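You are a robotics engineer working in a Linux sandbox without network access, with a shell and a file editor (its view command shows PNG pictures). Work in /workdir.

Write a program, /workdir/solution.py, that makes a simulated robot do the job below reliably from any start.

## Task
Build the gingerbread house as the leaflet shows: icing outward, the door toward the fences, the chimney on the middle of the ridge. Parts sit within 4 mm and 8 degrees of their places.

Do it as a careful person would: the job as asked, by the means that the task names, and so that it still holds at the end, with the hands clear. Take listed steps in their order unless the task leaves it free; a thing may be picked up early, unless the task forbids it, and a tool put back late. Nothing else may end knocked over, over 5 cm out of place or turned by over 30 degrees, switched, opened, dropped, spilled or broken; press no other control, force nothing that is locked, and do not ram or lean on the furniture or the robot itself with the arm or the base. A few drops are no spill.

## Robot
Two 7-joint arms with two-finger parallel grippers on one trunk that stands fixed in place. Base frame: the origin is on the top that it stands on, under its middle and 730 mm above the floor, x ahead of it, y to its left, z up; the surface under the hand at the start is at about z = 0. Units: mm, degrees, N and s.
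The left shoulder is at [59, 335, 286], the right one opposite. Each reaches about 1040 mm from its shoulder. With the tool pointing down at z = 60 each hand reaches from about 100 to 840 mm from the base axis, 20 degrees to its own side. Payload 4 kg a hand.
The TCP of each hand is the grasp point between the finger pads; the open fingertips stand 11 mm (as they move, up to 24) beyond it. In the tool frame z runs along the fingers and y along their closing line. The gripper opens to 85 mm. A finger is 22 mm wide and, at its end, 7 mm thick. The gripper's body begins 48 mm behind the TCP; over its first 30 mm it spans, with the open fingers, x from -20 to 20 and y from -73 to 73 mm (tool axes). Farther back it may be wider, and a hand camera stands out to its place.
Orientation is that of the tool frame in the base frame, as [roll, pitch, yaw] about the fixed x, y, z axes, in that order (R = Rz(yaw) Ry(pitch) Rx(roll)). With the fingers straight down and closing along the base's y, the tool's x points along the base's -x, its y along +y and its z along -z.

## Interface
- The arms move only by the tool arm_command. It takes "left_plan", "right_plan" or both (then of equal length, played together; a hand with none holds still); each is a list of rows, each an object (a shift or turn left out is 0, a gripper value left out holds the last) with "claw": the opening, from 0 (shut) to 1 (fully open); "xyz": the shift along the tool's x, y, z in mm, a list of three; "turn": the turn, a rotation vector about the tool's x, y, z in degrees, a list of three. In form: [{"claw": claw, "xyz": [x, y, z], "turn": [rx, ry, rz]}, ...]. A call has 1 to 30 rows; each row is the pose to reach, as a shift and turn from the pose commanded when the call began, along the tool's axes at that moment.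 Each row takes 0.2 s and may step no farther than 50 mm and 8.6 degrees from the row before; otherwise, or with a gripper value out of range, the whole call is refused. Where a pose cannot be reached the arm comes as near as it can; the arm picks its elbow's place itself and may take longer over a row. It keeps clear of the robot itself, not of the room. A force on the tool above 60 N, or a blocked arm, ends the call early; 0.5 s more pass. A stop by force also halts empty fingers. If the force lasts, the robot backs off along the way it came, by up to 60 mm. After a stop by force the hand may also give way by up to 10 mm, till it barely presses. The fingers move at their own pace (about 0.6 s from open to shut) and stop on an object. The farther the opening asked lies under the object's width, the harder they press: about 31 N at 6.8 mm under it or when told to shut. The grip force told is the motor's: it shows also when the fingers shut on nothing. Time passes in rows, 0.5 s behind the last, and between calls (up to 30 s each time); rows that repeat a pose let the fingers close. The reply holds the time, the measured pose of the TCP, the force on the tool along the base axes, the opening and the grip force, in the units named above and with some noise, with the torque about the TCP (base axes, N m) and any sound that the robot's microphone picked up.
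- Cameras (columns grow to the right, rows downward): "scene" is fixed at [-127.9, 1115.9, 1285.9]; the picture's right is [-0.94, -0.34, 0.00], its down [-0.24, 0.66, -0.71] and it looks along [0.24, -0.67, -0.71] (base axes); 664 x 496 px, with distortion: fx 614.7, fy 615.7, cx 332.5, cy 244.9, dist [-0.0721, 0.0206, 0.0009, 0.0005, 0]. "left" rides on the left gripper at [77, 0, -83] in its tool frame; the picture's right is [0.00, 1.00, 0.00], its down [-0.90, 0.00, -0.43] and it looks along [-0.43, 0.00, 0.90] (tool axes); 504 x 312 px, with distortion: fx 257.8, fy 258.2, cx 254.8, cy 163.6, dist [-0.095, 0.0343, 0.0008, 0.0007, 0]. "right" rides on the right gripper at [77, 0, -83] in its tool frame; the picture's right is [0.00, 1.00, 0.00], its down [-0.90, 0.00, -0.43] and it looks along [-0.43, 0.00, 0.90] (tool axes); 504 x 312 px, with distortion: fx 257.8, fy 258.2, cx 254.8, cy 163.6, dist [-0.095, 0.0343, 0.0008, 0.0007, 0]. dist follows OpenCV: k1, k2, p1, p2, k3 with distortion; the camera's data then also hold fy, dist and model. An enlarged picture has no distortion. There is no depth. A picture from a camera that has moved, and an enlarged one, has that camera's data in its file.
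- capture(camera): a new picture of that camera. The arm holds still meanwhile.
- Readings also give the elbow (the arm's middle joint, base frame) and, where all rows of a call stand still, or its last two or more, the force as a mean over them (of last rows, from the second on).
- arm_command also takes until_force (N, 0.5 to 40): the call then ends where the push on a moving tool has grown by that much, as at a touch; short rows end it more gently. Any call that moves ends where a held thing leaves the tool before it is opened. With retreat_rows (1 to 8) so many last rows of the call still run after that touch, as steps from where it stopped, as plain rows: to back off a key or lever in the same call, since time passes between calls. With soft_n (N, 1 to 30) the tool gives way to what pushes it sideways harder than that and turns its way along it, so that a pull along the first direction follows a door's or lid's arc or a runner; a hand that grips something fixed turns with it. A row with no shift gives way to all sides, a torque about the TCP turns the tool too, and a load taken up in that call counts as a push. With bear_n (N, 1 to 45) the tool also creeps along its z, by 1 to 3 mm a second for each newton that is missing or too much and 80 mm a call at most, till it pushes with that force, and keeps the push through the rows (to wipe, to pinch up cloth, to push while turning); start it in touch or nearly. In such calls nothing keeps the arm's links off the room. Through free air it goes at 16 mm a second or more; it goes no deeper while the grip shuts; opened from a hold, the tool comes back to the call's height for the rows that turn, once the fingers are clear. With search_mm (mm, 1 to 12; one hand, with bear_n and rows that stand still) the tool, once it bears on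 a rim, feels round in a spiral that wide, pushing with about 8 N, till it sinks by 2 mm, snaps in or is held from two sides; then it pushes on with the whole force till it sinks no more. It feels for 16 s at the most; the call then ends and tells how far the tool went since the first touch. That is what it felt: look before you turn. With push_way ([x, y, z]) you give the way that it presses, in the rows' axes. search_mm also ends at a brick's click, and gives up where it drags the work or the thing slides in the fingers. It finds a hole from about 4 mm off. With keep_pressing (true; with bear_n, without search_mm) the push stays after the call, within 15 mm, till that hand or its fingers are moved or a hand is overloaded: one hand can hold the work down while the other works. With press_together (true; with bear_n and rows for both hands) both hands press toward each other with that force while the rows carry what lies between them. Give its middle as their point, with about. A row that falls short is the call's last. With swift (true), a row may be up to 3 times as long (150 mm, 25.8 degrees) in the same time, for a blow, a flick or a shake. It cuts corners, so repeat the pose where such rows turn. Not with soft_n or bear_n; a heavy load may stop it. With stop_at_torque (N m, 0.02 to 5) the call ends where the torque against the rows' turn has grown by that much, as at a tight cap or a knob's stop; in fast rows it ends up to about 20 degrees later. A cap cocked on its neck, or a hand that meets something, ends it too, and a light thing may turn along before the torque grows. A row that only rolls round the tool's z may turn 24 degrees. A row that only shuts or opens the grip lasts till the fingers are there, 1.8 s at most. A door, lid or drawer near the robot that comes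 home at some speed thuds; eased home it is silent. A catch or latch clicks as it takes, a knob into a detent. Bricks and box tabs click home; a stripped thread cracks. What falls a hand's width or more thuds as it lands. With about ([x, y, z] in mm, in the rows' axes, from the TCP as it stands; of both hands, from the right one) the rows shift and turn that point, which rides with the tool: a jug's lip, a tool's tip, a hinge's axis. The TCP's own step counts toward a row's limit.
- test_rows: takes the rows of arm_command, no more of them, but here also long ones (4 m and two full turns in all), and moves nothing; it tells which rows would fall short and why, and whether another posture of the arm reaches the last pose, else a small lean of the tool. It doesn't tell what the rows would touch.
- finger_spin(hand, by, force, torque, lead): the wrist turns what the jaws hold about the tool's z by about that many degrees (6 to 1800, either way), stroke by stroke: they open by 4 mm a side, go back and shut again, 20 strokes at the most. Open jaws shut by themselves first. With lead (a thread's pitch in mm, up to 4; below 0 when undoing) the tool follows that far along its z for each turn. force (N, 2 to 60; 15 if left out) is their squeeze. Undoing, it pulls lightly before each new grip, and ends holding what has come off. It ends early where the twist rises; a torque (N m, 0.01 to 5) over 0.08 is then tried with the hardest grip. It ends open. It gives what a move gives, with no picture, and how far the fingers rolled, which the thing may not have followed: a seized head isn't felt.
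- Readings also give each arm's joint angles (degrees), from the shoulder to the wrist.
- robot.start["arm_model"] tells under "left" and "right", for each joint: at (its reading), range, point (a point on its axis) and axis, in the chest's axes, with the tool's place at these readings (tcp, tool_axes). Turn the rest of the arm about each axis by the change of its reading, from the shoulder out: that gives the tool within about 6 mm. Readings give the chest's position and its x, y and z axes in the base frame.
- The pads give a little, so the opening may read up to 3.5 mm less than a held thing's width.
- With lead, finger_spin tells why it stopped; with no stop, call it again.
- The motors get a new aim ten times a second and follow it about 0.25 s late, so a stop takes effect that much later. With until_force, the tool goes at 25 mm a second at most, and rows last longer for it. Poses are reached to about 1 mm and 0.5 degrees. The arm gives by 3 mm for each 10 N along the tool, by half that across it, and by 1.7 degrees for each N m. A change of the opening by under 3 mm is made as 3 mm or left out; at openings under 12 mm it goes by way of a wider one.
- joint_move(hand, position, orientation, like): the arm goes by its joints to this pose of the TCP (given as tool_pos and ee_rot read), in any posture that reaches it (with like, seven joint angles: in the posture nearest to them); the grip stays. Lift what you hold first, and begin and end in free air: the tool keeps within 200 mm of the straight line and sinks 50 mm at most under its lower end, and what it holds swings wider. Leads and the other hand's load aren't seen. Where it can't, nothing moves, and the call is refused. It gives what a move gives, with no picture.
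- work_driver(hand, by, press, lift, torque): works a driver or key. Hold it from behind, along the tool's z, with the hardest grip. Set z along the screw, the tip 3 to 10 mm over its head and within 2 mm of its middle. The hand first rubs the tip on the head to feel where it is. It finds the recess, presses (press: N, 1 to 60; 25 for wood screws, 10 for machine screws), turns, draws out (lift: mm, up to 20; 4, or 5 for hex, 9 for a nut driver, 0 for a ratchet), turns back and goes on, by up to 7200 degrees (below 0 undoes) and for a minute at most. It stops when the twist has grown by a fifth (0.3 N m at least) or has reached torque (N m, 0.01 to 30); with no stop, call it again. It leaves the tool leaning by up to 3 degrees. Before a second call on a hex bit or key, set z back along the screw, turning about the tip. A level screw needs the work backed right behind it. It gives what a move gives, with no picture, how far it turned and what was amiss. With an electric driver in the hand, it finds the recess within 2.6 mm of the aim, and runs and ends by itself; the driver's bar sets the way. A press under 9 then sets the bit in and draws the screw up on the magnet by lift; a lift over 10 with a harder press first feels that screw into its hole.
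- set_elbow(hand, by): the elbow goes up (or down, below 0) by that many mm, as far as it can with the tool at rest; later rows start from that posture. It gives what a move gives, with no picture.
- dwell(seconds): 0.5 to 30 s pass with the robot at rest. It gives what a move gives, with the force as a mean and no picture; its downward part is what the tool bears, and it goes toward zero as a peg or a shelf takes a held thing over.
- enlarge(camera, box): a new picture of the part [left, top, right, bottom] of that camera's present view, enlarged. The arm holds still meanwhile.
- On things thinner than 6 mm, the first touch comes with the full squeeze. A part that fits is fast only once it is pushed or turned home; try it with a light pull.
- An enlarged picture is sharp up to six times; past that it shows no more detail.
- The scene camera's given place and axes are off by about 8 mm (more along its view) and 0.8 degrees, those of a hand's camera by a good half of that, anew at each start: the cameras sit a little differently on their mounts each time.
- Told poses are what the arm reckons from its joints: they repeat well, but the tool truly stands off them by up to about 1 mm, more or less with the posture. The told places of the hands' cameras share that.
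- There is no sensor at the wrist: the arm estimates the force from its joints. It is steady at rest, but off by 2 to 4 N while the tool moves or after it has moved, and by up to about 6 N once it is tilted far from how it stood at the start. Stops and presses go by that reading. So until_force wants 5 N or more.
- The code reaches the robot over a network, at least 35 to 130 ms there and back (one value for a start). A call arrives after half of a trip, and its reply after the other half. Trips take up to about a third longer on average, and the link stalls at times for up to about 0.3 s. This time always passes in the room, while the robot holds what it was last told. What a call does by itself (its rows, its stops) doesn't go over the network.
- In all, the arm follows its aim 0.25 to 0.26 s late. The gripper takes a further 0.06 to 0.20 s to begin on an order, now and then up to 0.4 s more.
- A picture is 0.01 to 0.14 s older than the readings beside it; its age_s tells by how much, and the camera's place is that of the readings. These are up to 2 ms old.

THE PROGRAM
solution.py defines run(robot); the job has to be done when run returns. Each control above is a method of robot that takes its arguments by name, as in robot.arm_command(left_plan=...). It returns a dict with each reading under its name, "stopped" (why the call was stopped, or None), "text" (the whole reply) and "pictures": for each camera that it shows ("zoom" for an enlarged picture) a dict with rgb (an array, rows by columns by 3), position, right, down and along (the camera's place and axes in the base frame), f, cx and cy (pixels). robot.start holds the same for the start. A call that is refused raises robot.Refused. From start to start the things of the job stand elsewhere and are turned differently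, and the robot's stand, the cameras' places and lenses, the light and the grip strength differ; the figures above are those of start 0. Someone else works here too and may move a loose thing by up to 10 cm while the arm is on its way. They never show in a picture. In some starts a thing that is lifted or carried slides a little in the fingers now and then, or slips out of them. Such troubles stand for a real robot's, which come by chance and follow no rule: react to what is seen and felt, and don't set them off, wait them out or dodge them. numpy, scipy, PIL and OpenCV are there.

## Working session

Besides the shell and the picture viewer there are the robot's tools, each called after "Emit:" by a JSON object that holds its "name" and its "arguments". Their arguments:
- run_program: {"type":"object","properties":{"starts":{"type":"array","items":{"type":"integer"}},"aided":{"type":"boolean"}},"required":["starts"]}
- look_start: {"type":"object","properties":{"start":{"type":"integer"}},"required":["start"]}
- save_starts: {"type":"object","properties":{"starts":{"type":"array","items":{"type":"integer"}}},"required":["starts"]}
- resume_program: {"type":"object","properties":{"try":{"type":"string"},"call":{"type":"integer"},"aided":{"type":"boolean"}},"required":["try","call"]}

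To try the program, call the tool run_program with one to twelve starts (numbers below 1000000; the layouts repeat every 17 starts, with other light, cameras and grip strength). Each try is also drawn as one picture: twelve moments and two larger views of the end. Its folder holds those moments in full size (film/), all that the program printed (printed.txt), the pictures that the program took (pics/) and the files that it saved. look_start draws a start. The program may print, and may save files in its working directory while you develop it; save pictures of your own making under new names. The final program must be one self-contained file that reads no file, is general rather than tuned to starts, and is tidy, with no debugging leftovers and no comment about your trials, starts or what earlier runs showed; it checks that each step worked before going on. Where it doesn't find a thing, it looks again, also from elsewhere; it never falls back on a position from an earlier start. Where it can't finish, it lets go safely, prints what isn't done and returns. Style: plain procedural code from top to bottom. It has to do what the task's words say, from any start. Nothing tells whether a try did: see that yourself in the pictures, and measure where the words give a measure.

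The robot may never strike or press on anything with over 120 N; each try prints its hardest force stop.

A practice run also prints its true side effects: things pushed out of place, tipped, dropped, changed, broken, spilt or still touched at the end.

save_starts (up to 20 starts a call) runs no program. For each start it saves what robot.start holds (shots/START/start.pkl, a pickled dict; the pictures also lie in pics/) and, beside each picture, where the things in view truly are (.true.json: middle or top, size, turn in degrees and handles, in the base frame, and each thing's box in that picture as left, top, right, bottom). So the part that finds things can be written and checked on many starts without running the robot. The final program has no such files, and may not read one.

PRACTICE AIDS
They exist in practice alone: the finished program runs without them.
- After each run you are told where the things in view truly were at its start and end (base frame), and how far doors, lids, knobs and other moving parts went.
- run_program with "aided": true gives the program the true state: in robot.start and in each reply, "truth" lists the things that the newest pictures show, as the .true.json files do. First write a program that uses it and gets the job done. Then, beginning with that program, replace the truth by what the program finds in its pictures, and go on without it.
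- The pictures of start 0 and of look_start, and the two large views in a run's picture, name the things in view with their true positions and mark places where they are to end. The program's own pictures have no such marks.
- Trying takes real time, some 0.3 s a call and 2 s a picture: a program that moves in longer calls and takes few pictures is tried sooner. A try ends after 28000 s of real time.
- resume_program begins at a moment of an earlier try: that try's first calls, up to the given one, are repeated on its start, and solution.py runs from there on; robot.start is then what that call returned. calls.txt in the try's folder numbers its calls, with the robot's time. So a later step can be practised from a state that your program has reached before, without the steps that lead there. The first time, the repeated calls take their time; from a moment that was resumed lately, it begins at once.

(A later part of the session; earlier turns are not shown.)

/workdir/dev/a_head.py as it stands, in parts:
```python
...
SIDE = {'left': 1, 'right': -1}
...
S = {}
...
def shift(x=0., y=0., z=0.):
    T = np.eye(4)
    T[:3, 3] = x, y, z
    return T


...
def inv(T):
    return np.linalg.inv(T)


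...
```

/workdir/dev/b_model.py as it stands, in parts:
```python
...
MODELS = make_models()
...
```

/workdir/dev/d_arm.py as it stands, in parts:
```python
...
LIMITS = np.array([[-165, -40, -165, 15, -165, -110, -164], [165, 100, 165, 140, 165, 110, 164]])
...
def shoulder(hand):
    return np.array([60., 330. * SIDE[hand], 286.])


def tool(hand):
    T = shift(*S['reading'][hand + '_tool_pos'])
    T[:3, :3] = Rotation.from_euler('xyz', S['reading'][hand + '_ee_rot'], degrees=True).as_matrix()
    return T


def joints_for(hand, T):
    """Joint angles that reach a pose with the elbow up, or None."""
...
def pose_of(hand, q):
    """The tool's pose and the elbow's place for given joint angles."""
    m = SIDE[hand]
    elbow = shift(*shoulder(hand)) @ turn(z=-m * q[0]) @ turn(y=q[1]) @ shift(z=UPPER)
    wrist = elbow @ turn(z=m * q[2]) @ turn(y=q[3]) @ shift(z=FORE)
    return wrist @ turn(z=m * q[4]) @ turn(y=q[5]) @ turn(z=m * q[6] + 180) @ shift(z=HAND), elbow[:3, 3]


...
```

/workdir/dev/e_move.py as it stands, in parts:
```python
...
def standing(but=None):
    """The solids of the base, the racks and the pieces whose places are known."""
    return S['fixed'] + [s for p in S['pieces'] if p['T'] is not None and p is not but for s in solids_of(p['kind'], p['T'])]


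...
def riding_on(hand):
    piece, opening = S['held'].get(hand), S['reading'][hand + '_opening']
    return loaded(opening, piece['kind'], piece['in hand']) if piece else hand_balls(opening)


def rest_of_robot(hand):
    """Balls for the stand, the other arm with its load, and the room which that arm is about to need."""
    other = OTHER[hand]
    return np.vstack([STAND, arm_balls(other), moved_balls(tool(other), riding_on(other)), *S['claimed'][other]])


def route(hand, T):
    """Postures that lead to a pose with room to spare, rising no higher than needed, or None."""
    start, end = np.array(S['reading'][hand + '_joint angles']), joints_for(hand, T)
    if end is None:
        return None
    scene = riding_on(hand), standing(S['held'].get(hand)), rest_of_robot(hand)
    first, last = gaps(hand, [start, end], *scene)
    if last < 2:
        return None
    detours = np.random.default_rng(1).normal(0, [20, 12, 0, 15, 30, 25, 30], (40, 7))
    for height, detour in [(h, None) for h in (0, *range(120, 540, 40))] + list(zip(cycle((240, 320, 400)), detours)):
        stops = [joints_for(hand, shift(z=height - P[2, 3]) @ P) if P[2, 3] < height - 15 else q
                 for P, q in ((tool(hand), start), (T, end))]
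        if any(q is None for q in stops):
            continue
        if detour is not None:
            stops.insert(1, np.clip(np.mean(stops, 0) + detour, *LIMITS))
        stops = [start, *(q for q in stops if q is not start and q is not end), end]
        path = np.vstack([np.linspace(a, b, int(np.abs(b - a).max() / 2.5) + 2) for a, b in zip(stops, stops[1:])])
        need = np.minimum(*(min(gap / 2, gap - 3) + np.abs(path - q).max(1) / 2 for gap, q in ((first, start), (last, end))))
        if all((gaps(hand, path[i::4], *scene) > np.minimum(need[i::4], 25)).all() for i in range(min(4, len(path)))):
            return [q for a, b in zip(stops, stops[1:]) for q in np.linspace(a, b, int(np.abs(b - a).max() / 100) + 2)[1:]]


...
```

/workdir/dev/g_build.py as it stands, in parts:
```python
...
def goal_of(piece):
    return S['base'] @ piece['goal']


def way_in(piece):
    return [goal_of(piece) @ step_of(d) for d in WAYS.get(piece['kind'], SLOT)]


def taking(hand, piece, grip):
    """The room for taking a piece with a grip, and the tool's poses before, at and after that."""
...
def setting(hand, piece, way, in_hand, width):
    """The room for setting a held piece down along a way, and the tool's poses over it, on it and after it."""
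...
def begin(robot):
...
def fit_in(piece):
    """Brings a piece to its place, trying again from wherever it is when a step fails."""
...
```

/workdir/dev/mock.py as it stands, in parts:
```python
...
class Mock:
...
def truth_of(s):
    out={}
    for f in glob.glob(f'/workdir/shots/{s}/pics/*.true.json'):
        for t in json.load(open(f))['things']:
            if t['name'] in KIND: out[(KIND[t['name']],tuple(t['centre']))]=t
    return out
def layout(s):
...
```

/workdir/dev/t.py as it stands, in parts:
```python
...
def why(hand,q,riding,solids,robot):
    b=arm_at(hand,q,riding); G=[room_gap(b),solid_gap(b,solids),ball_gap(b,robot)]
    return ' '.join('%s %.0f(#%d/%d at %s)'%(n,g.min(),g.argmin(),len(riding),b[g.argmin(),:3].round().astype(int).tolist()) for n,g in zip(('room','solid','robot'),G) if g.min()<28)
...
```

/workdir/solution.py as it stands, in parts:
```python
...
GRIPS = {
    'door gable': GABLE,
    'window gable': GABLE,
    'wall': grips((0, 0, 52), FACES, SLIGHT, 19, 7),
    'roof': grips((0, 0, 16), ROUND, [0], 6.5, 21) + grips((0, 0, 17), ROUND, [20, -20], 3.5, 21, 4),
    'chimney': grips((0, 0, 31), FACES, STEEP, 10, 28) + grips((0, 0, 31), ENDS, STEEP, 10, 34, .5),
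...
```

```bash
cd /workdir/dev && cat mock.py z_log.py x0.py mk.sh; cat t.py
```

```text
# kinematic dry run of the planner on the saved layouts (no pictures)
exec(open('/workdir/dev/t.py').read())
import json, glob
class Mock:
    class Refused(Exception): pass
    def __init__(m,s):
        m.start=pickle.load(open(f'/workdir/shots/{s}/start.pkl','rb')); m.r=dict(m.start); m.t=0; m.n=0
    def set(m,hand,T,q):
        m.r=dict(m.r); m.r[hand+'_tool_pos']=list(T[:3,3]); m.r[hand+'_ee_rot']=list(Rotation.from_matrix(T[:3,:3]).as_euler('xyz',degrees=True))
        m.r[hand+'_joint angles']=list(q); m.r[hand+'_elbow']=list(pose_of(hand,q)[1]); m.r['stopped']=None; m.n+=1
        return m.r
    def joint_move(m,hand,position,orientation,like):
        m.t+=.7+np.abs(np.array(like)-m.r[hand+'_joint angles']).max()/19.5
        return m.set(hand,pose_of(hand,like)[0],like)
    def arm_command(m,until_force=None,**k):
        (name,rows),=k.items(); hand=name[:-5]; m.t+=.5+.2*len(rows)
        if 'claw' in rows[0]:
            m.r=dict(m.r); w=rows[0]['claw']*85; c=getattr(m,'width',None)
            m.r[hand+'_opening']=max(w,c-.1) if c and hand==m.hand else w; m.r[hand+'_grasp_force']=20; return m.r
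        T=tool(hand)@shift(*rows[-1]['xyz'])@turn(*rows[-1]['turn']); q=joints_for(hand,T)
        assert q is not None
        return m.set(hand,T,q)
def truth_of(s):
    out={}
    for f in glob.glob(f'/workdir/shots/{s}/pics/*.true.json'):
        for t in json.load(open(f))['things']:
            if t['name'] in KIND: out[(KIND[t['name']],tuple(t['centre']))]=t
    return out
def layout(s):
    tr=truth_of(s); c=[c for k,c in tr if k=='base'][0]; B=shift(c[0],c[1],34); S['base']=B; S['fixed']=solids_of('base',B); S['unseen']=False
    rel={'door gable':(140,270),'window gable':(140,-270),'left wall':(80,260),'right wall':(80,-260),'left fir':(25,320),'right fir':(25,-320),'left fence':(25,210),'right fence':(25,-210),'lamp':(-65,-355)}
    for p in S['pieces']:
        k=p['kind']
        if p['name'] in rel: p['T']=B@shift(*rel[p['name']],-22); S['fixed']+=rack_under(k,p['T'])
        else:
            ts=sorted([t for (kk,c),t in tr.items() if kk==k],key=lambda t:-t['centre'][1])
            if not ts or len(ts)<2 and k=='roof': print('missing',k); ts=ts+[dict(centre=[220,-280 if k=='roof' else 346,25],yaw=0,tilt=0)]
            t=ts[p['name']=='right roof']
            R=turn(z=t['yaw']+(90 if k=='chimney' else 0))
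            if k=='chimney' and t['tilt']>60: R=R@turn(x=90)
            p['T']=shift(*t['centre'])@R@shift(*-MODELS[k]['mid'])
def close_up(hand,kind,T): return {'camera':eye_of(hand,tool(hand))}
def snap(hand,*a): return None
def best_fit(kind,starts,*a,**k): return starts[0],1.
def still_there(*a): return True
def anchored(v,s): return v
_sq=squeeze
def squeeze(hand,width):
    S['robot'].width,S['robot'].hand=width,hand; return _sq(hand,width)
_lg=let_go
def let_go(hand,width):
    S['robot'].width=None if S['robot'].hand==hand else S['robot'].width; _lg(hand,width)
_cg=choose_grip
def choose_grip(piece):
    r=_cg(piece)
    if r:
        hand,g=r; Z=(piece['T']@g['pose']); S['line']+=' %s %s w%d lean%.0f yaw%.0f room%.0f'%(piece['name'],hand[0],g['width'],angle(g['pose'][:3,2],-UP),np.degrees(np.arctan2(Z[1,0],Z[0,0])),taking(hand,piece,g)[0])
    return r
_pl=place
def place(hand,piece,way):
    _pl(hand,piece,way); S['line']+='/%.0f;'%setting(hand,piece,way,piece['in hand'],piece['width'])[0]
_ho=hand_over
def hand_over(hand,piece):
    g,T=meeting(hand,piece,piece['in hand'],piece['width']); S['line']+=' HANDOVER at %s w%d lean%.0f'%(middle(piece['kind'],T).round(),g['width'],angle(g['pose'][:3,2],-UP)); return _ho(hand,piece)
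_tv=travel
def travel(hand,T):
    try: _tv(hand,T)
    except Hitch:
        why_route(hand,T); raise SystemExit
if __name__=='__main__':
  for s in map(int,sys.argv[1:]):
    r=Mock(s); begin(r); layout(s); t0=time.time(); S['line']=''
    S['unseen']=True
    for hand in ('right','left'):
        park(OTHER[hand])
        for around,rise in ((0, 55), (60, 84), (100, 55), (180, 70), (260, 70)):
            look_along(hand,S['base'][:3,3],around*SIDE[hand],rise,300,[90])
        survey(hand)
    S['unseen']=False
    t1=r.t
    for p in S['pieces']: fit_in(p)
    inspect()
    print('==',s,'sim %.0f+%.0f s, %d moves, cpu %.0f s'%(t1,r.t-t1,r.n,time.time()-t0),[p['name'] for p in S['pieces'] if not p['done']]); print(S['line'])


# ================================================================ development logging
import pickle as _pk, time as _tm, traceback as _tb
np.set_printoptions(precision=1, suppress=True, linewidth=200)
_L = {'f': None, 'truth': [], 'views': [], 'n': 0}
_NAME = {'wall': 'gingerbread wall', 'fir': 'gingerbread fir', 'fence': 'gingerbread fence', 'roof': 'gingerbread roof',
         'chimney': 'gingerbread chimney', 'lamp': 'candy lamp', 'base': 'slotted base'}
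def _log(*a):
    if _L['f'] is None: _L['f'] = open('log.txt', 'w'); _L['t0'] = _tm.time(); _L['d'] = open('dump.pkl', 'wb')
    print('%4.0f' % S['reading']['t'], *a, file=_L['f'], flush=True)
def _dump(tag, **k):
    if _L['f'] is None: _log('')
    _pk.dump(dict(tag=tag, t=S['reading']['t'], **k), _L['d']); _L['d'].flush()
def _state():
    return {k: v for k, v in S.items() if k not in ('robot', 'reading')}
def _true(kind, T):
    c = [t for t in _L['truth'] if t['name'] == _NAME.get(kind, kind)]
    if not c or T is None: return ''
    t = min(c, key=lambda t: np.linalg.norm(middle(kind, T) - t['centre']))
    return 'true %s yaw %.0f tilt %.0f err %s' % ([int(x) for x in t['centre']], t['yaw'], t['tilt'], middle(kind, T) - t['centre'])
def _pose(kind, T):
    return '%s %s' % (middle(kind, T), Rotation.from_matrix(T[:3, :3]).as_euler('xyz', degrees=True))
class _Robot:
    def __init__(s, r): s.r, s.start, s.Refused = r, r.start, r.Refused
    def __getattr__(s, name):
        def call(**k):
            try: out = getattr(s.r, name)(**k)
            except s.r.Refused as e:
                _log('REFUSED', name, str(e)[:200]); raise
            _L['n'] += 1
            if out.get('truth'): _L['truth'] = out['truth']
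            extra = [l for l in out.get('text', '').split('\n') if l.startswith(('heard', 'hardest', 'stopped'))]
            extra = [l for l in extra if not l.startswith('hardest') or l != _L.get('hard')]
            for l in extra:
                if l.startswith('hardest'): _L['hard'] = l
            if extra: _log('  #%d' % _L['n'], name, [l[:110] for l in extra])
            return out
        return call
def _wrap(name):
    def deco(f):
        old = globals()[name]
        globals()[name] = lambda *a, **k: f(old, *a, **k)
    return deco
@_wrap('make_view')
def _(old, picture, hand, balls):
    v = old(picture, hand, balls); v['id'] = len(_L['views']); _L['views'].append(0)
    _dump('view', id=v['id'], hand=hand, balls=balls.astype(np.float32), pic={**picture, 'rgb': cv2.imencode('.png', picture['rgb'])[1]}, truth=_L['truth'])
    return v
@_wrap('best_fit')
def _(old, kind, starts, views, solids, slack, about=None):
    T, sure = old(kind, starts, views, solids, slack, about)
    _dump('fit', kind=kind, starts=starts, views=[(v['id'], v['camera']) for v in views], slack=slack, about=about, T=T, sure=sure, state=_state())
    _L['fit'] = 'v%s sure %.2f moved %s' % ([v['id'] for v in views], sure, apart(starts[0], T))
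    return T, sure
@_wrap('calibrate')
def _(old, hand, views, base):
    b, share = old(hand, views, base); _log('calibrate', hand, '%.2f' % share, S['mount'][hand], apart(np.eye(4), b), _true('base', b)); return b, share
@_wrap('take_stock')
def _(old, views):
    _dump('stock', views=[(v['id'], v['camera']) for v in views], state=_state())
    old(views)
    for p in S['pieces']: _log('stock', p['name'], p['T'] is not None and _pose(p['kind'], p['T']))
@_wrap('likely')
def _(old, kind, rests, views, region, count):
    _dump('likely', kind=kind, views=[(v['id'], v['camera']) for v in views], state=_state())
    out = old(kind, rests, views, region, count); _log('  likely', kind, ['%.2f %s' % (r, middle(kind, T).round().astype(int)) for r, T in out[:4]]); return out
@_wrap('confirm')
def _(old, piece, T):
    out = old(piece, T); _log('  confirm', bool(out), _L.get('fit'), _true(piece['kind'], piece['T'] if out else T)); return out
@_wrap('choose_grip')
def _(old, piece):
    r = old(piece)
    if r: Z = piece['T'] @ r[1]['pose']; _log('  grip', r[0], 'w', r[1]['width'], 'lean %.0f yaw %.0f' % (angle(r[1]['pose'][:3, 2], -UP), np.degrees(np.arctan2(Z[1, 0], Z[0, 0]))))
    return r
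@_wrap('still_there')
def _(old, hand, piece, views):
    T = piece['T']; out = old(hand, piece, views); _log('  still', out, 'v%d' % (len(_L['views']) - 1), apart(T, piece['T']), _true(piece['kind'], piece['T'])); return out
@_wrap('squeeze')
def _(old, hand, width):
    out = old(hand, width); _log('  squeeze', out, S['jaws'][hand], S['reading'][hand + '_opening'], S['reading'][hand + '_grasp_force']); return out
@_wrap('measure_held')
def _(old, hand, piece):
    try: old(hand, piece)
    finally: _log('    held', _L.get('fit'), '| goal', apart(goal_of(piece) @ min(MODELS[piece['kind']]['same'], key=lambda s: np.linalg.norm(apart(goal_of(piece) @ s, piece['T'])[3:])), piece['T']), _true(piece['kind'], piece['T']))
@_wrap('line_up')
def _(old, hand, piece, target, slack):
    out = old(hand, piece, target, slack); _log('  lined', out, apart(target, piece['T'])); return out
@_wrap('sink')
def _(old, hand, piece, above, goal):
    out = old(hand, piece, above, goal); _log('  sink', piece['name'], out, apart(goal, piece['T']), S['reading'][hand + '_grasp_force']); return out
@_wrap('hand_over')
def _(old, hand, piece):
    _log('  HANDOVER', piece['name'], 'call', _L['n']); return old(hand, piece)
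@_wrap('inspect')
def _(old):
    _log('== inspect call', _L['n']); _dump('piece', name='inspect', call=_L['n'], state=_state()); return old()
@_wrap('sits_right')
def _(old, piece, views):
    out = old(piece, views); _log('  sits', piece['name'], out, np.array(off_place(piece)), _L.get('fit'), _true(piece['kind'], piece['T'])); return out
@_wrap('fit_in')
def _(old, piece):
    _log('==', piece['name'], 'call', _L['n'], 'real %.0f' % (_tm.time() - _L['t0'])); _dump('piece', name=piece['name'], call=_L['n'], state=_state()); return old(piece)
_init = Hitch.__init__
def _hitch(self, *a): _log('  HITCH', *a); _init(self, *a)
Hitch.__init__ = _hitch
@_wrap('run')
def _(old, robot):
    try: old(_Robot(robot))
    except Exception:
        _log('CRASH', _tb.format_exc()); raise
    _log('END', [p['name'] for p in S['pieces'] if not p['done']], 'real %.0f' % (_tm.time() - _L['t0']))

def from_truth(robot):
    begin(robot); tr=robot.start['truth']; c=[t for t in tr if t['name']=='slotted base'][0]['centre']
    B=S['base']=shift(c[0],c[1],34); S['fixed']=solids_of('base',B); S['unseen']=False
    rel={'door gable':(140,270),'window gable':(140,-270),'left wall':(80,260),'right wall':(80,-260),'left fir':(25,320),'right fir':(25,-320),'left fence':(25,210),'right fence':(25,-210),'lamp':(-65,-355)}
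    for p in S['pieces']:
        if p['name'] in rel: p['T']=B@shift(*rel[p['name']],-22); S['fixed']+=rack_under(p['kind'],p['T'])
    return {p['name']:p for p in S['pieces']}
#!/bin/sh
# mk.sh [extra files]: builds solution.py
cd /workdir/dev && cat a_head.py b_model.py c_see.py d_arm.py e_move.py f_find.py g_build.py "$@" > ../solution.py && python3 -m py_compile ../solution.py && wc -l ../solution.py
import sys, pickle, time
src=''.join(open('/workdir/dev/'+f).read() for f in ('a_head.py','b_model.py','c_see.py','d_arm.py','e_move.py','f_find.py','g_build.py'))
exec(compile(src,'sol','exec'))
np.set_printoptions(precision=2,suppress=True,linewidth=180)
def reset():
    S['mount']={h:np.zeros(6) for h in SIDE}; S['balance']={h:np.ones(3,np.float32) for h in SIDE}
def views_of(s):
    V=pickle.load(open(f'/workdir/runs/008_start{s}/views.pkl','rb')); out=[]
    for x in V:
        S['reading']=x['reading']; v=make_view(x['pic'],x['hand'],np.vstack([arm_balls(h) for h in SIDE]+[STAND])); v['tag']=x['tag']; v['truth']=x['truth']; v['zoom']='dist' not in x['pic']; out.append(v)
    return out
KIND={'door gable':'door gable','window gable':'window gable','gingerbread wall':'wall','gingerbread fir':'fir','gingerbread fence':'fence','gingerbread roof':'roof','gingerbread chimney':'chimney','candy lamp':'lamp','slotted base':'base'}
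def true_parts(views):
    out={}
    for v in views:
        for t in v['truth']:
            k=KIND.get(t['name'])
            if k: out[(k,tuple(t['centre']))]=t
    res=[]
    for (k,c),t in out.items():
        if k=='base': T=shift(c[0],c[1],34)
        elif k in('roof','chimney'): T=shift(*c)@turn(z=t['yaw'])@(turn(z=90) if k=='chimney' else np.eye(4))@shift(*-MODELS[k]['mid'])
        else: T=shift(c[0]+(2 if k=='door gable' else 0),c[1],12)
        res.append((k,T,t))
    return res
def draw(view,items,solids=[],crop=None,found=True):
    im=view['image'][...,::-1].copy(); pts=[]
    z=1
    for kind,T in items:
        rows=match(kind,T,view,solids,1.5)
        if not len(rows): continue
        px=project(view['K'],view['camera'],put(T,rows[:,:3]))[0]; e=misses(rows,T,view['K'],view['camera']); pts.append(np.c_[px,e,rows[:,7]])
    if not pts: return im if not crop else np.zeros((crop,crop,3),np.uint8)
    pts=np.vstack(pts); o=np.zeros(2)
    if crop:
        c=(pts[:,:2].max(0)+pts[:,:2].min(0))/2; h=np.ptp(pts[:,:2],axis=0).max()/2*1.15+10; z=crop/2/h; o=c-h
        im=cv2.warpAffine(im,np.array([[z,0,-o[0]*z],[0,z,-o[1]*z]]),(crop,crop),flags=cv2.INTER_CUBIC)
    for u,w,e,s in pts:
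        col=(255,0,255) if s<.1 else (0,255,0) if abs(e)<.5 else (255,255,0) if e>0 else (255,0,0)
        cv2.circle(im,(int((u-o[0])*z*16),int((w-o[1])*z*16)),20,col,-1,cv2.LINE_AA,4)
    return im
def sheet(ims,cols,name='/tmp/m.png'):
    ims=list(ims)+[ims[0]*0]*(-len(ims)%cols)
    cv2.imwrite(name,np.vstack([np.hstack(ims[i:i+cols]) for i in range(0,len(ims),cols)]))
def prepared(s):
    reset(); V=views_of(s); P=true_parts(V); B=[T for k,T,t in P if k=='base'][0]
    for h in SIDE:
        vs=[v for v in V if v['hand']==h and v['tag'] in('over','cal')]
        white_balance(h,vs,B)
        b,sh=calibrate(h,vs,B)
        for v in V:
            if v['hand']==h: v['camera']=v['told']@step_of(S['mount'][h])
    return V,P,B
def rack(k,T):
    w={'door gable':60,'window gable':60,'wall':45,'fence':35,'fir':9,'lamp':5}[k]
    s=block(oblong(-10,10,-w-7,w+7),0,14,WHITE,0); return (s,T@s['at'])
def all_solids(P,skip=None):
    return [x for kk,TT,t in P if TT is not skip for x in solids_of(kk,TT)]+[rack(kk,TT) for kk,TT,t in P if kk not in('base','roof','chimney')]
def why(hand,q,riding,solids,robot):
    b=arm_at(hand,q,riding); G=[room_gap(b),solid_gap(b,solids),ball_gap(b,robot)]
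    return ' '.join('%s %.0f(#%d/%d at %s)'%(n,g.min(),g.argmin(),len(riding),b[g.argmin(),:3].round().astype(int).tolist()) for n,g in zip(('room','solid','robot'),G) if g.min()<28)
def why_route(hand,T):
    start,end=np.array(S['reading'][hand+'_joint angles']),joints_for(hand,T)
    scene=riding_on(hand),standing(S['held'].get(hand)),rest_of_robot(hand)
    print('route',hand,start.round(),end.round(),tool(hand)[:3,3],T[:3,3]); print(' first',why(hand,start,*scene),'| last',why(hand,end,*scene))
    first,last=gaps(hand,[start,end],*scene)
    for height in [0,*range(120,540,80)]:
        raised=[joints_for(hand,shift(z=height-P[2,3])@P) for P in (tool(hand),T) if P[2,3]<height-15]
        if any(q is None for q in raised): print('  ',height,'no ik'); continue
        stops=[start,*raised,end]
        path=np.vstack([np.linspace(a,b,int(np.abs(b-a).max()/2.5)+2) for a,b in zip(stops,stops[1:])])
        need=np.minimum(np.minimum(first+.6*np.abs(path-start).max(1),last+.6*np.abs(path-end).max(1))-4,25)
        g=gaps(hand,path,*scene)-need; i=g.argmin(); print('  ',height,'%d/%d need %.0f'%(i,len(path),need[i]),why(hand,path[i],*scene))
def load(run):
    D=[]
    with open(f'/workdir/runs/{run}/dump.pkl','rb') as f:
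        while True:
            try: D.append(pickle.load(f))
            except Exception: break
    return D
def get_views(D,pairs):
    raw={d['id']:d for d in D if d['tag']=='view'}; out=[]
    for i,cam in pairs:
        d=raw[i]; v=make_view({**d['pic'],'rgb':cv2.imdecode(d['pic']['rgb'],1)},d['hand'],d['balls'].astype(float)); v['id']=i; v['truth']=d['truth']
        if cam is not None: v['camera']=cam
        out.append(v)
    return out
def fit_of(D,vid):
    d=[d for d in D if d['tag']=='fit' and vid in [i for i,_ in d['views']]][-1]
    S.update(d['state']); V=get_views(D,d['views'])
    ps=[p for p in S['pieces'] if p['kind']==d['kind'] and p['T'] is not None]
    piece=min(ps,key=lambda p:np.linalg.norm(p['T'][:3,3]-d['starts'][0][:3,3])) if ps else None
    if piece and np.linalg.norm(piece['T'][:3,3]-d['starts'][0][:3,3])>30: piece=None
    return d,V,standing(piece)
def show(run,vids,size=480,cols=4,base=False):
    D=load(run); ims=[]
    for vid in vids:
        d,V,sol=fit_of(D,vid)
        for v in V:
            im=draw(v,[(d['kind'],d['T'])],sol,size); cv2.putText(im,'%d %s'%(v['id'],v['hand']),(3,14),0,.5,(0,255,0),1); ims.append(im)
    sheet(ims,cols)
```

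View /workdir/start0/pics/000_scene.png

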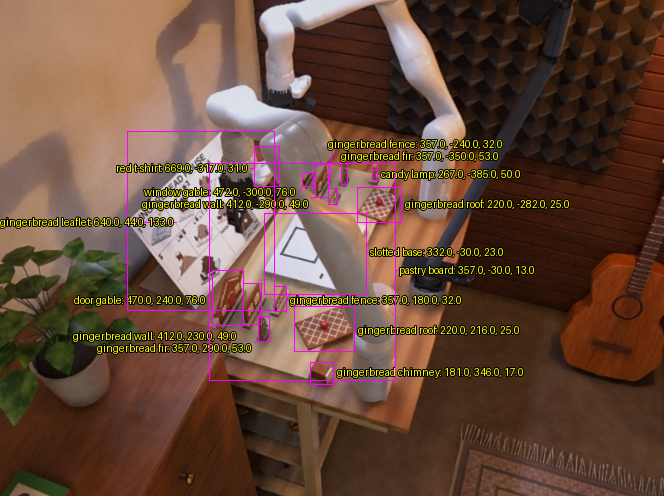

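```bash
cd /workdir/dev && cat > /tmp/d1.py <<'EOF'
__name__='x'
exec(open('/workdir/dev/mock.py').read())
_gl=go_look
def go_look(hand, point, merit, reaches=(260, 330), rolls=range(0, 360, 45)):
    try: return _gl(hand,point,merit,reaches,rolls)
    except Hitch:
        print('FAIL',hand,point, 'held',list(S['held']), 'claimed',{h:len(c) for h,c in S['claimed'].items()})
        for h in SIDE: print(h,tool(h)[:3,3],np.round(S['reading'][h+'_joint angles']))
        q=np.array(S['reading'][hand+'_joint angles'])
        scene = riding_on(hand), standing(), rest_of_robot(hand)
        print('now',why(hand,q,*scene))
        raise SystemExit
s=int(sys.argv[1])
r=Mock(s); begin(r); layout(s); S['line']=''
for p in S['pieces']: print(p['name']); fit_in(p)
EOF
time python3 /tmp/d1.py 0
```

```text
door gable
window gable
left wall
right wall
left roof
right roof
FAIL right [ 220. -282.   25.] held [] claimed {'left': 0, 'right': 0}
left [445.19 330.   513.41] [ -0. -10.   0.  85.   0.  75.  97.]
right [367.    49.76 171.41] [ 62.  58.   0.  50.  18. 107.  88.]
now 
real	0m8.825s
user	0m8.442s
sys	0m0.249s
```

```bash
cd /workdir/dev && cat > /tmp/d1.py <<'EOF'
__name__='x'
exec(open('/workdir/dev/mock.py').read())
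s=int(sys.argv[1])
r=Mock(s); begin(r); layout(s); S['line']=''
for p in S['pieces'][:4]: p['T']=goal_of(p)
p=S['pieces'][4]
for hand, grip in product(SIDE, GRIPS['roof'][:12]):
    q=joints_for(hand,p['T']@grip['pose'])
    if q is None: continue
    for same in MODELS['roof']['same']:
        r=joints_for(hand, goal_of(p) @ same @ grip['pose'])
        if r is None: continue
        print(hand,q.round(),r.round(),'%.1f %.1f'%(taking(hand,p,grip)[0],setting(hand,p,way_in(p),inv(same@grip['pose']),21)[0]))
EOF
time python3 /tmp/d1.py 0
```

```text
right [  74.   51.    0.   79.   -0.   51. -119.] [  61.   57.    0.   59.   18.  100. -154.] 10.0 26.7
right [  74.   51.    0.   79.   -0.   51. -119.] [ 61.  57.   0.  59.  18. 100.  26.] 10.0 26.7
right [ 74.  51.   0.  79.  -0.  51. -89.] [  61.   57.    0.   59.   18.  100. -124.] 10.0 22.2
right [ 74.  51.   0.  79.  -0.  51. -89.] [ 61.  57.   0.  59.  18. 100.  56.] 10.0 22.2
right [ 74.  51.   0.  79.  -0.  51. -59.] [ 61.  57.   0.  59.  18. 100. -94.] 10.0 19.2
right [ 74.  51.   0.  79.  -0.  51. -59.] [ 61.  57.   0.  59.  18. 100.  86.] 10.0 19.2
right [ 74.  51.   0.  79.  -0.  51. -29.] [ 61.  57.   0.  59.  18. 100. -64.] 10.0 19.9
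right [ 74.  51.   0.  79.  -0.  51. -29.] [ 61.  57.   0.  59.  18. 100. 116.] 10.0 19.9
right [74. 51.  0. 79.  0. 51.  1.] [ 61.  57.   0.  59.  18. 100. -34.] 10.0 19.2
right [74. 51.  0. 79.  0. 51.  1.] [ 61.  57.   0.  59.  18. 100. 146.] 10.0 19.2
right [74. 51.  0. 79.  0. 51. 31.] [ 61.  57.   0.  59.  18. 100.  -4.] 10.0 22.2
right [74. 51.  0. 79.  0. 51. 61.] [ 61.  57.   0.  59.  18. 100.  26.] 10.0 26.7
right [74. 51.  0. 79.  0. 51. 61.] [  61.   57.    0.   59.   18.  100. -154.] 10.0 26.7
right [74. 51.  0. 79.  0. 51. 91.] [ 61.  57.   0.  59.  18. 100.  56.] 10.0 22.2
right [74. 51.  0. 79.  0. 51. 91.] [  61.   57.    0.   59.   18.  100. -124.] 10.0 22.2
right [ 74.  51.   0.  79.   0.  51. 121.] [ 61.  57.   0.  59.  18. 100.  86.] 10.0 19.2
right [ 74.  51.   0.  79.   0.  51. 121.] [ 61.  57.   0.  59.  18. 100. -94.] 10.0 19.2
right [ 74.  51.   0.  79.   0.  51. 151.] [ 61.  57.   0.  59.  18. 100. 116.] 10.0 19.9
right [ 74.  51.   0.  79.   0.  51. 151.] [ 61.  57.   0.  59.  18. 100. -64.] 10.0 19.9
right [  74.   51.    0.   79.   -0.   51. -149.] [ 61.  57.   0.  59.  18. 100.  -4.] 10.0 22.2
real	0m1.350s
user	0m1.446s
sys	0m0.074s
```

```bash
cd /workdir/dev && python3 - <<'EOF'
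s=open('e_move.py').read()
s=s.replace('''def route(hand, T):''','''def raised(hand, q, height):
    """A posture with the tool lifted to a height: straight up where the arm can do that, else from the shoulder."""
    T = pose_of(hand, q)[0]
    if T[2, 3] > height - 15:
        return q
    straight = joints_for(hand, shift(z=height - T[2, 3]) @ T)
    if straight is not None and np.abs(straight - q).max() < 90:
        return straight
    while pose_of(hand, q)[0][2, 3] < height and q[1] > LIMITS[0, 1] + 5:
        q = q - [0, 3, 0, 0, 0, 0, 0]
    return q


def route(hand, T):''')
s=s.replace('''        stops = [joints_for(hand, shift(z=height - P[2, 3]) @ P) if P[2, 3] < height - 15 else q
                 for P, q in ((tool(hand), start), (T, end))]
        if any(q is None for q in stops):
            continue
''','''        stops = [raised(hand, q, height) for q in (start, end)]
''')
open('e_move.py','w').write(s)
EOF
(timeout 560 python3 mock.py 0 5 1 2 3 4 6 7 8 > /tmp/m1.txt 2>&1 &) ; timeout 560 python3 mock.py 10 16 9 11 12 13 14 15 > /tmp/m2.txt 2>&1; sleep 5; cat /tmp/m1.txt /tmp/m2.txt | cut -c1-700
```

```text
== 0 sim 78+600 s, 244 moves, cpu 26 s []
 door gable l w7 lean0 yaw-90 room30/40; window gable r w7 lean0 yaw-90 room29/40; left wall l w7 lean0 yaw-90 room19/19; right wall r w7 lean0 yaw-90 room19/19; left roof r w21 lean0 yaw-165 room10/19; right roof r w21 lean20 yaw-8 room11/27; chimney r w26 lean110 yaw-8 room2 HANDOVER at [383. -86. 200.] w34 lean0/21; left fir l w7 lean0 yaw-90 room27/11; right fir r w7 lean0 yaw90 room27/11; lamp r w17 lean20 yaw60 room39/9; left fence l w7 lean0 yaw90 room6/6; right fence r w7 lean0 yaw-90 room6/6;
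chimney: there is no room to take it
chimney: there is no room to take it
chimney: there is no room to take it
chimney: there is no room to take it
chimney: there is no room to take it
chimney: there is no room to take it
Traceback (most recent call last):
  File "/workdir/dev/mock.py", line 81, in <module>
    for p in S['pieces']: fit_in(p)
                          ~~~~~~^^^
  File "sol", line 1525, in fit_in
Hitch: giving up at the chimney
== 10 sim 79+567 s, 235 moves, cpu 23 s []
 door gable l w7 lean0 yaw-90 room30/40; window gable r w7 lean0 yaw-90 room29/40; left wall l w7 lean0 yaw-90 room19/19; right wall r w7 lean0 yaw-90 room19/19; left roof r w21 lean0 yaw117 room8/19; right roof r w21 lean20 yaw38 room9/20; chimney l w28 lean60 yaw-20 room4/12; left fir l w7 lean0 yaw-90 room27/11; right fir r w7 lean0 yaw90 room27/11; lamp r w17 lean20 yaw60 room39/9; left fence l w7 lean0 yaw90 room6/6; right fence r w7 lean0 yaw-90 room6/6;
chimney: no free place to look from
chimney: no free place to look from
chimney: no free place to look from
chimney: no free place to look from
chimney: no free place to look from
chimney: no free place to look from
Traceback (most recent call last):
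  File "/workdir/dev/mock.py", line 81, in <module>
    for p in S['pieces']: fit_in(p)
                          ~~~~~~^^^
  File "sol", line 1525, in fit_in
Hitch: giving up at the chimney
```

```bash
cd /workdir/dev && cat > /tmp/d1.py <<'EOF'
__name__='x'
exec(open('/workdir/dev/mock.py').read())
for s in range(17):
    tr=truth_of(s)
    print(s,[ (k,[int(x) for x in c],t['yaw'],t['tilt']) for (k,c),t in tr.items() if k in('base','chimney','roof')])
EOF
python3 /tmp/d1.py | sed "s/'//g"
```

```text
0 [(roof, [220, 216, 25], 135.0, 0), (roof, [220, -282, 25], -8.0, 0), (chimney, [181, 346, 17], 172.0, 88), (base, [332, -30, 23], -90.0, 0)]
1 [(roof, [260, 180, 25], 85.0, 0), (roof, [222, -282, 25], -125.0, 0), (chimney, [359, 350, 36], -33.0, 0), (base, [332, -30, 23], -90.0, 0)]
2 [(roof, [260, 171, 25], -81.0, 0), (roof, [202, -254, 24], 135.0, 9), (chimney, [375, 356, 36], -31.0, 0), (base, [332, -30, 23], -90.0, 0)]
3 [(roof, [212, 216, 25], 158.0, 0), (roof, [230, -267, 25], -110.0, 0), (chimney, [357, 361, 36], 62.0, 0), (base, [332, -30, 23], -90.0, 0)]
4 [(roof, [201, 233, 24], -66.0, 8), (roof, [250, -274, 25], 45.0, 0), (chimney, [262, 356, 36], 165.0, 0), (base, [332, -30, 23], -90.0, 0)]
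5 [(roof, [162, 184, 25], 9.0, 0), (roof, [217, -265, 25], 0.0, 0), (chimney, [132, 284, 17], -135.0, 88), (base, [282, -30, 23], -90.0, 0)]
6 [(roof, [267, 205, 25], 0.0, 0), (roof, [212, -259, 25], -172.0, 0), (chimney, [302, 321, 36], -66.0, 0), (base, [332, -30, 23], -90.0, 0)]
7 [(roof, [214, 216, 25], 130.0, 0), (roof, [246, -250, 25], 118.0, 0), (chimney, [253, 351, 36], -168.0, 0), (base, [332, -30, 23], -90.0, 0)]
8 [(roof, [261, 239, 25], -87.0, 0), (roof, [252, -262, 25], -166.0, 0), (chimney, [224, 150, 36], -95.0, 0), (base, [332, -30, 23], -90.0, 0)]
9 [(roof, [214, 225, 25], 90.0, 0), (roof, [267, -265, 25], 0.0, 0), (chimney, [398, 353, 36], 156.0, 0), (base, [332, -30, 23], -90.0, 0)]
10 [(roof, [197, 199, 23], -123.0, 8), (roof, [198, -254, 23], -22.0, 9), (chimney, [172, 368, 17], -20.0, 88), (base, [332, -30, 23], -90.0, 0)]
11 [(roof, [237, 382, 25], -7.0, 0), (roof, [217, -215, 25], 0.0, 0), (chimney, [355, 419, 36], -160.0, 0), (base, [282, 20, 23], -90.0, 0)]
12 [(roof, [248, 216, 25], 74.0, 0), (roof, [232, -312, 25], -88.0, 0), (chimney, [429, 323, 36], -132.0, 0), (base, [332, -30, 23], -90.0, 0)]
13 [(roof, [222, 261, 25], 52.0, 0), (roof, [247, -300, 25], -90.0, 0), (chimney, [414, 359, 36], 122.0, 0), (base, [332, -30, 23], -90.0, 0)]
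14 [(roof, [221, 323, 25], -172.0, 0), (roof, [201, -249, 25], 106.0, 0), (chimney, [368, 409, 36], -64.0, 0), (base, [282, 20, 23], -90.0, 0)]
15 [(roof, [222, 196, 25], -81.0, 0), (roof, [267, -265, 25], 0.0, 0), (chimney, [231, 357, 36], 103.0, 0), (base, [332, -30, 23], -90.0, 0)]
16 [(roof, [237, 287, 25], 40.0, 0), (roof, [204, -209, 24], 168.0, 12), (chimney, [185, 427, 17], 155.0, 88), (base, [332, 20, 23], -90.0, 0)]
```

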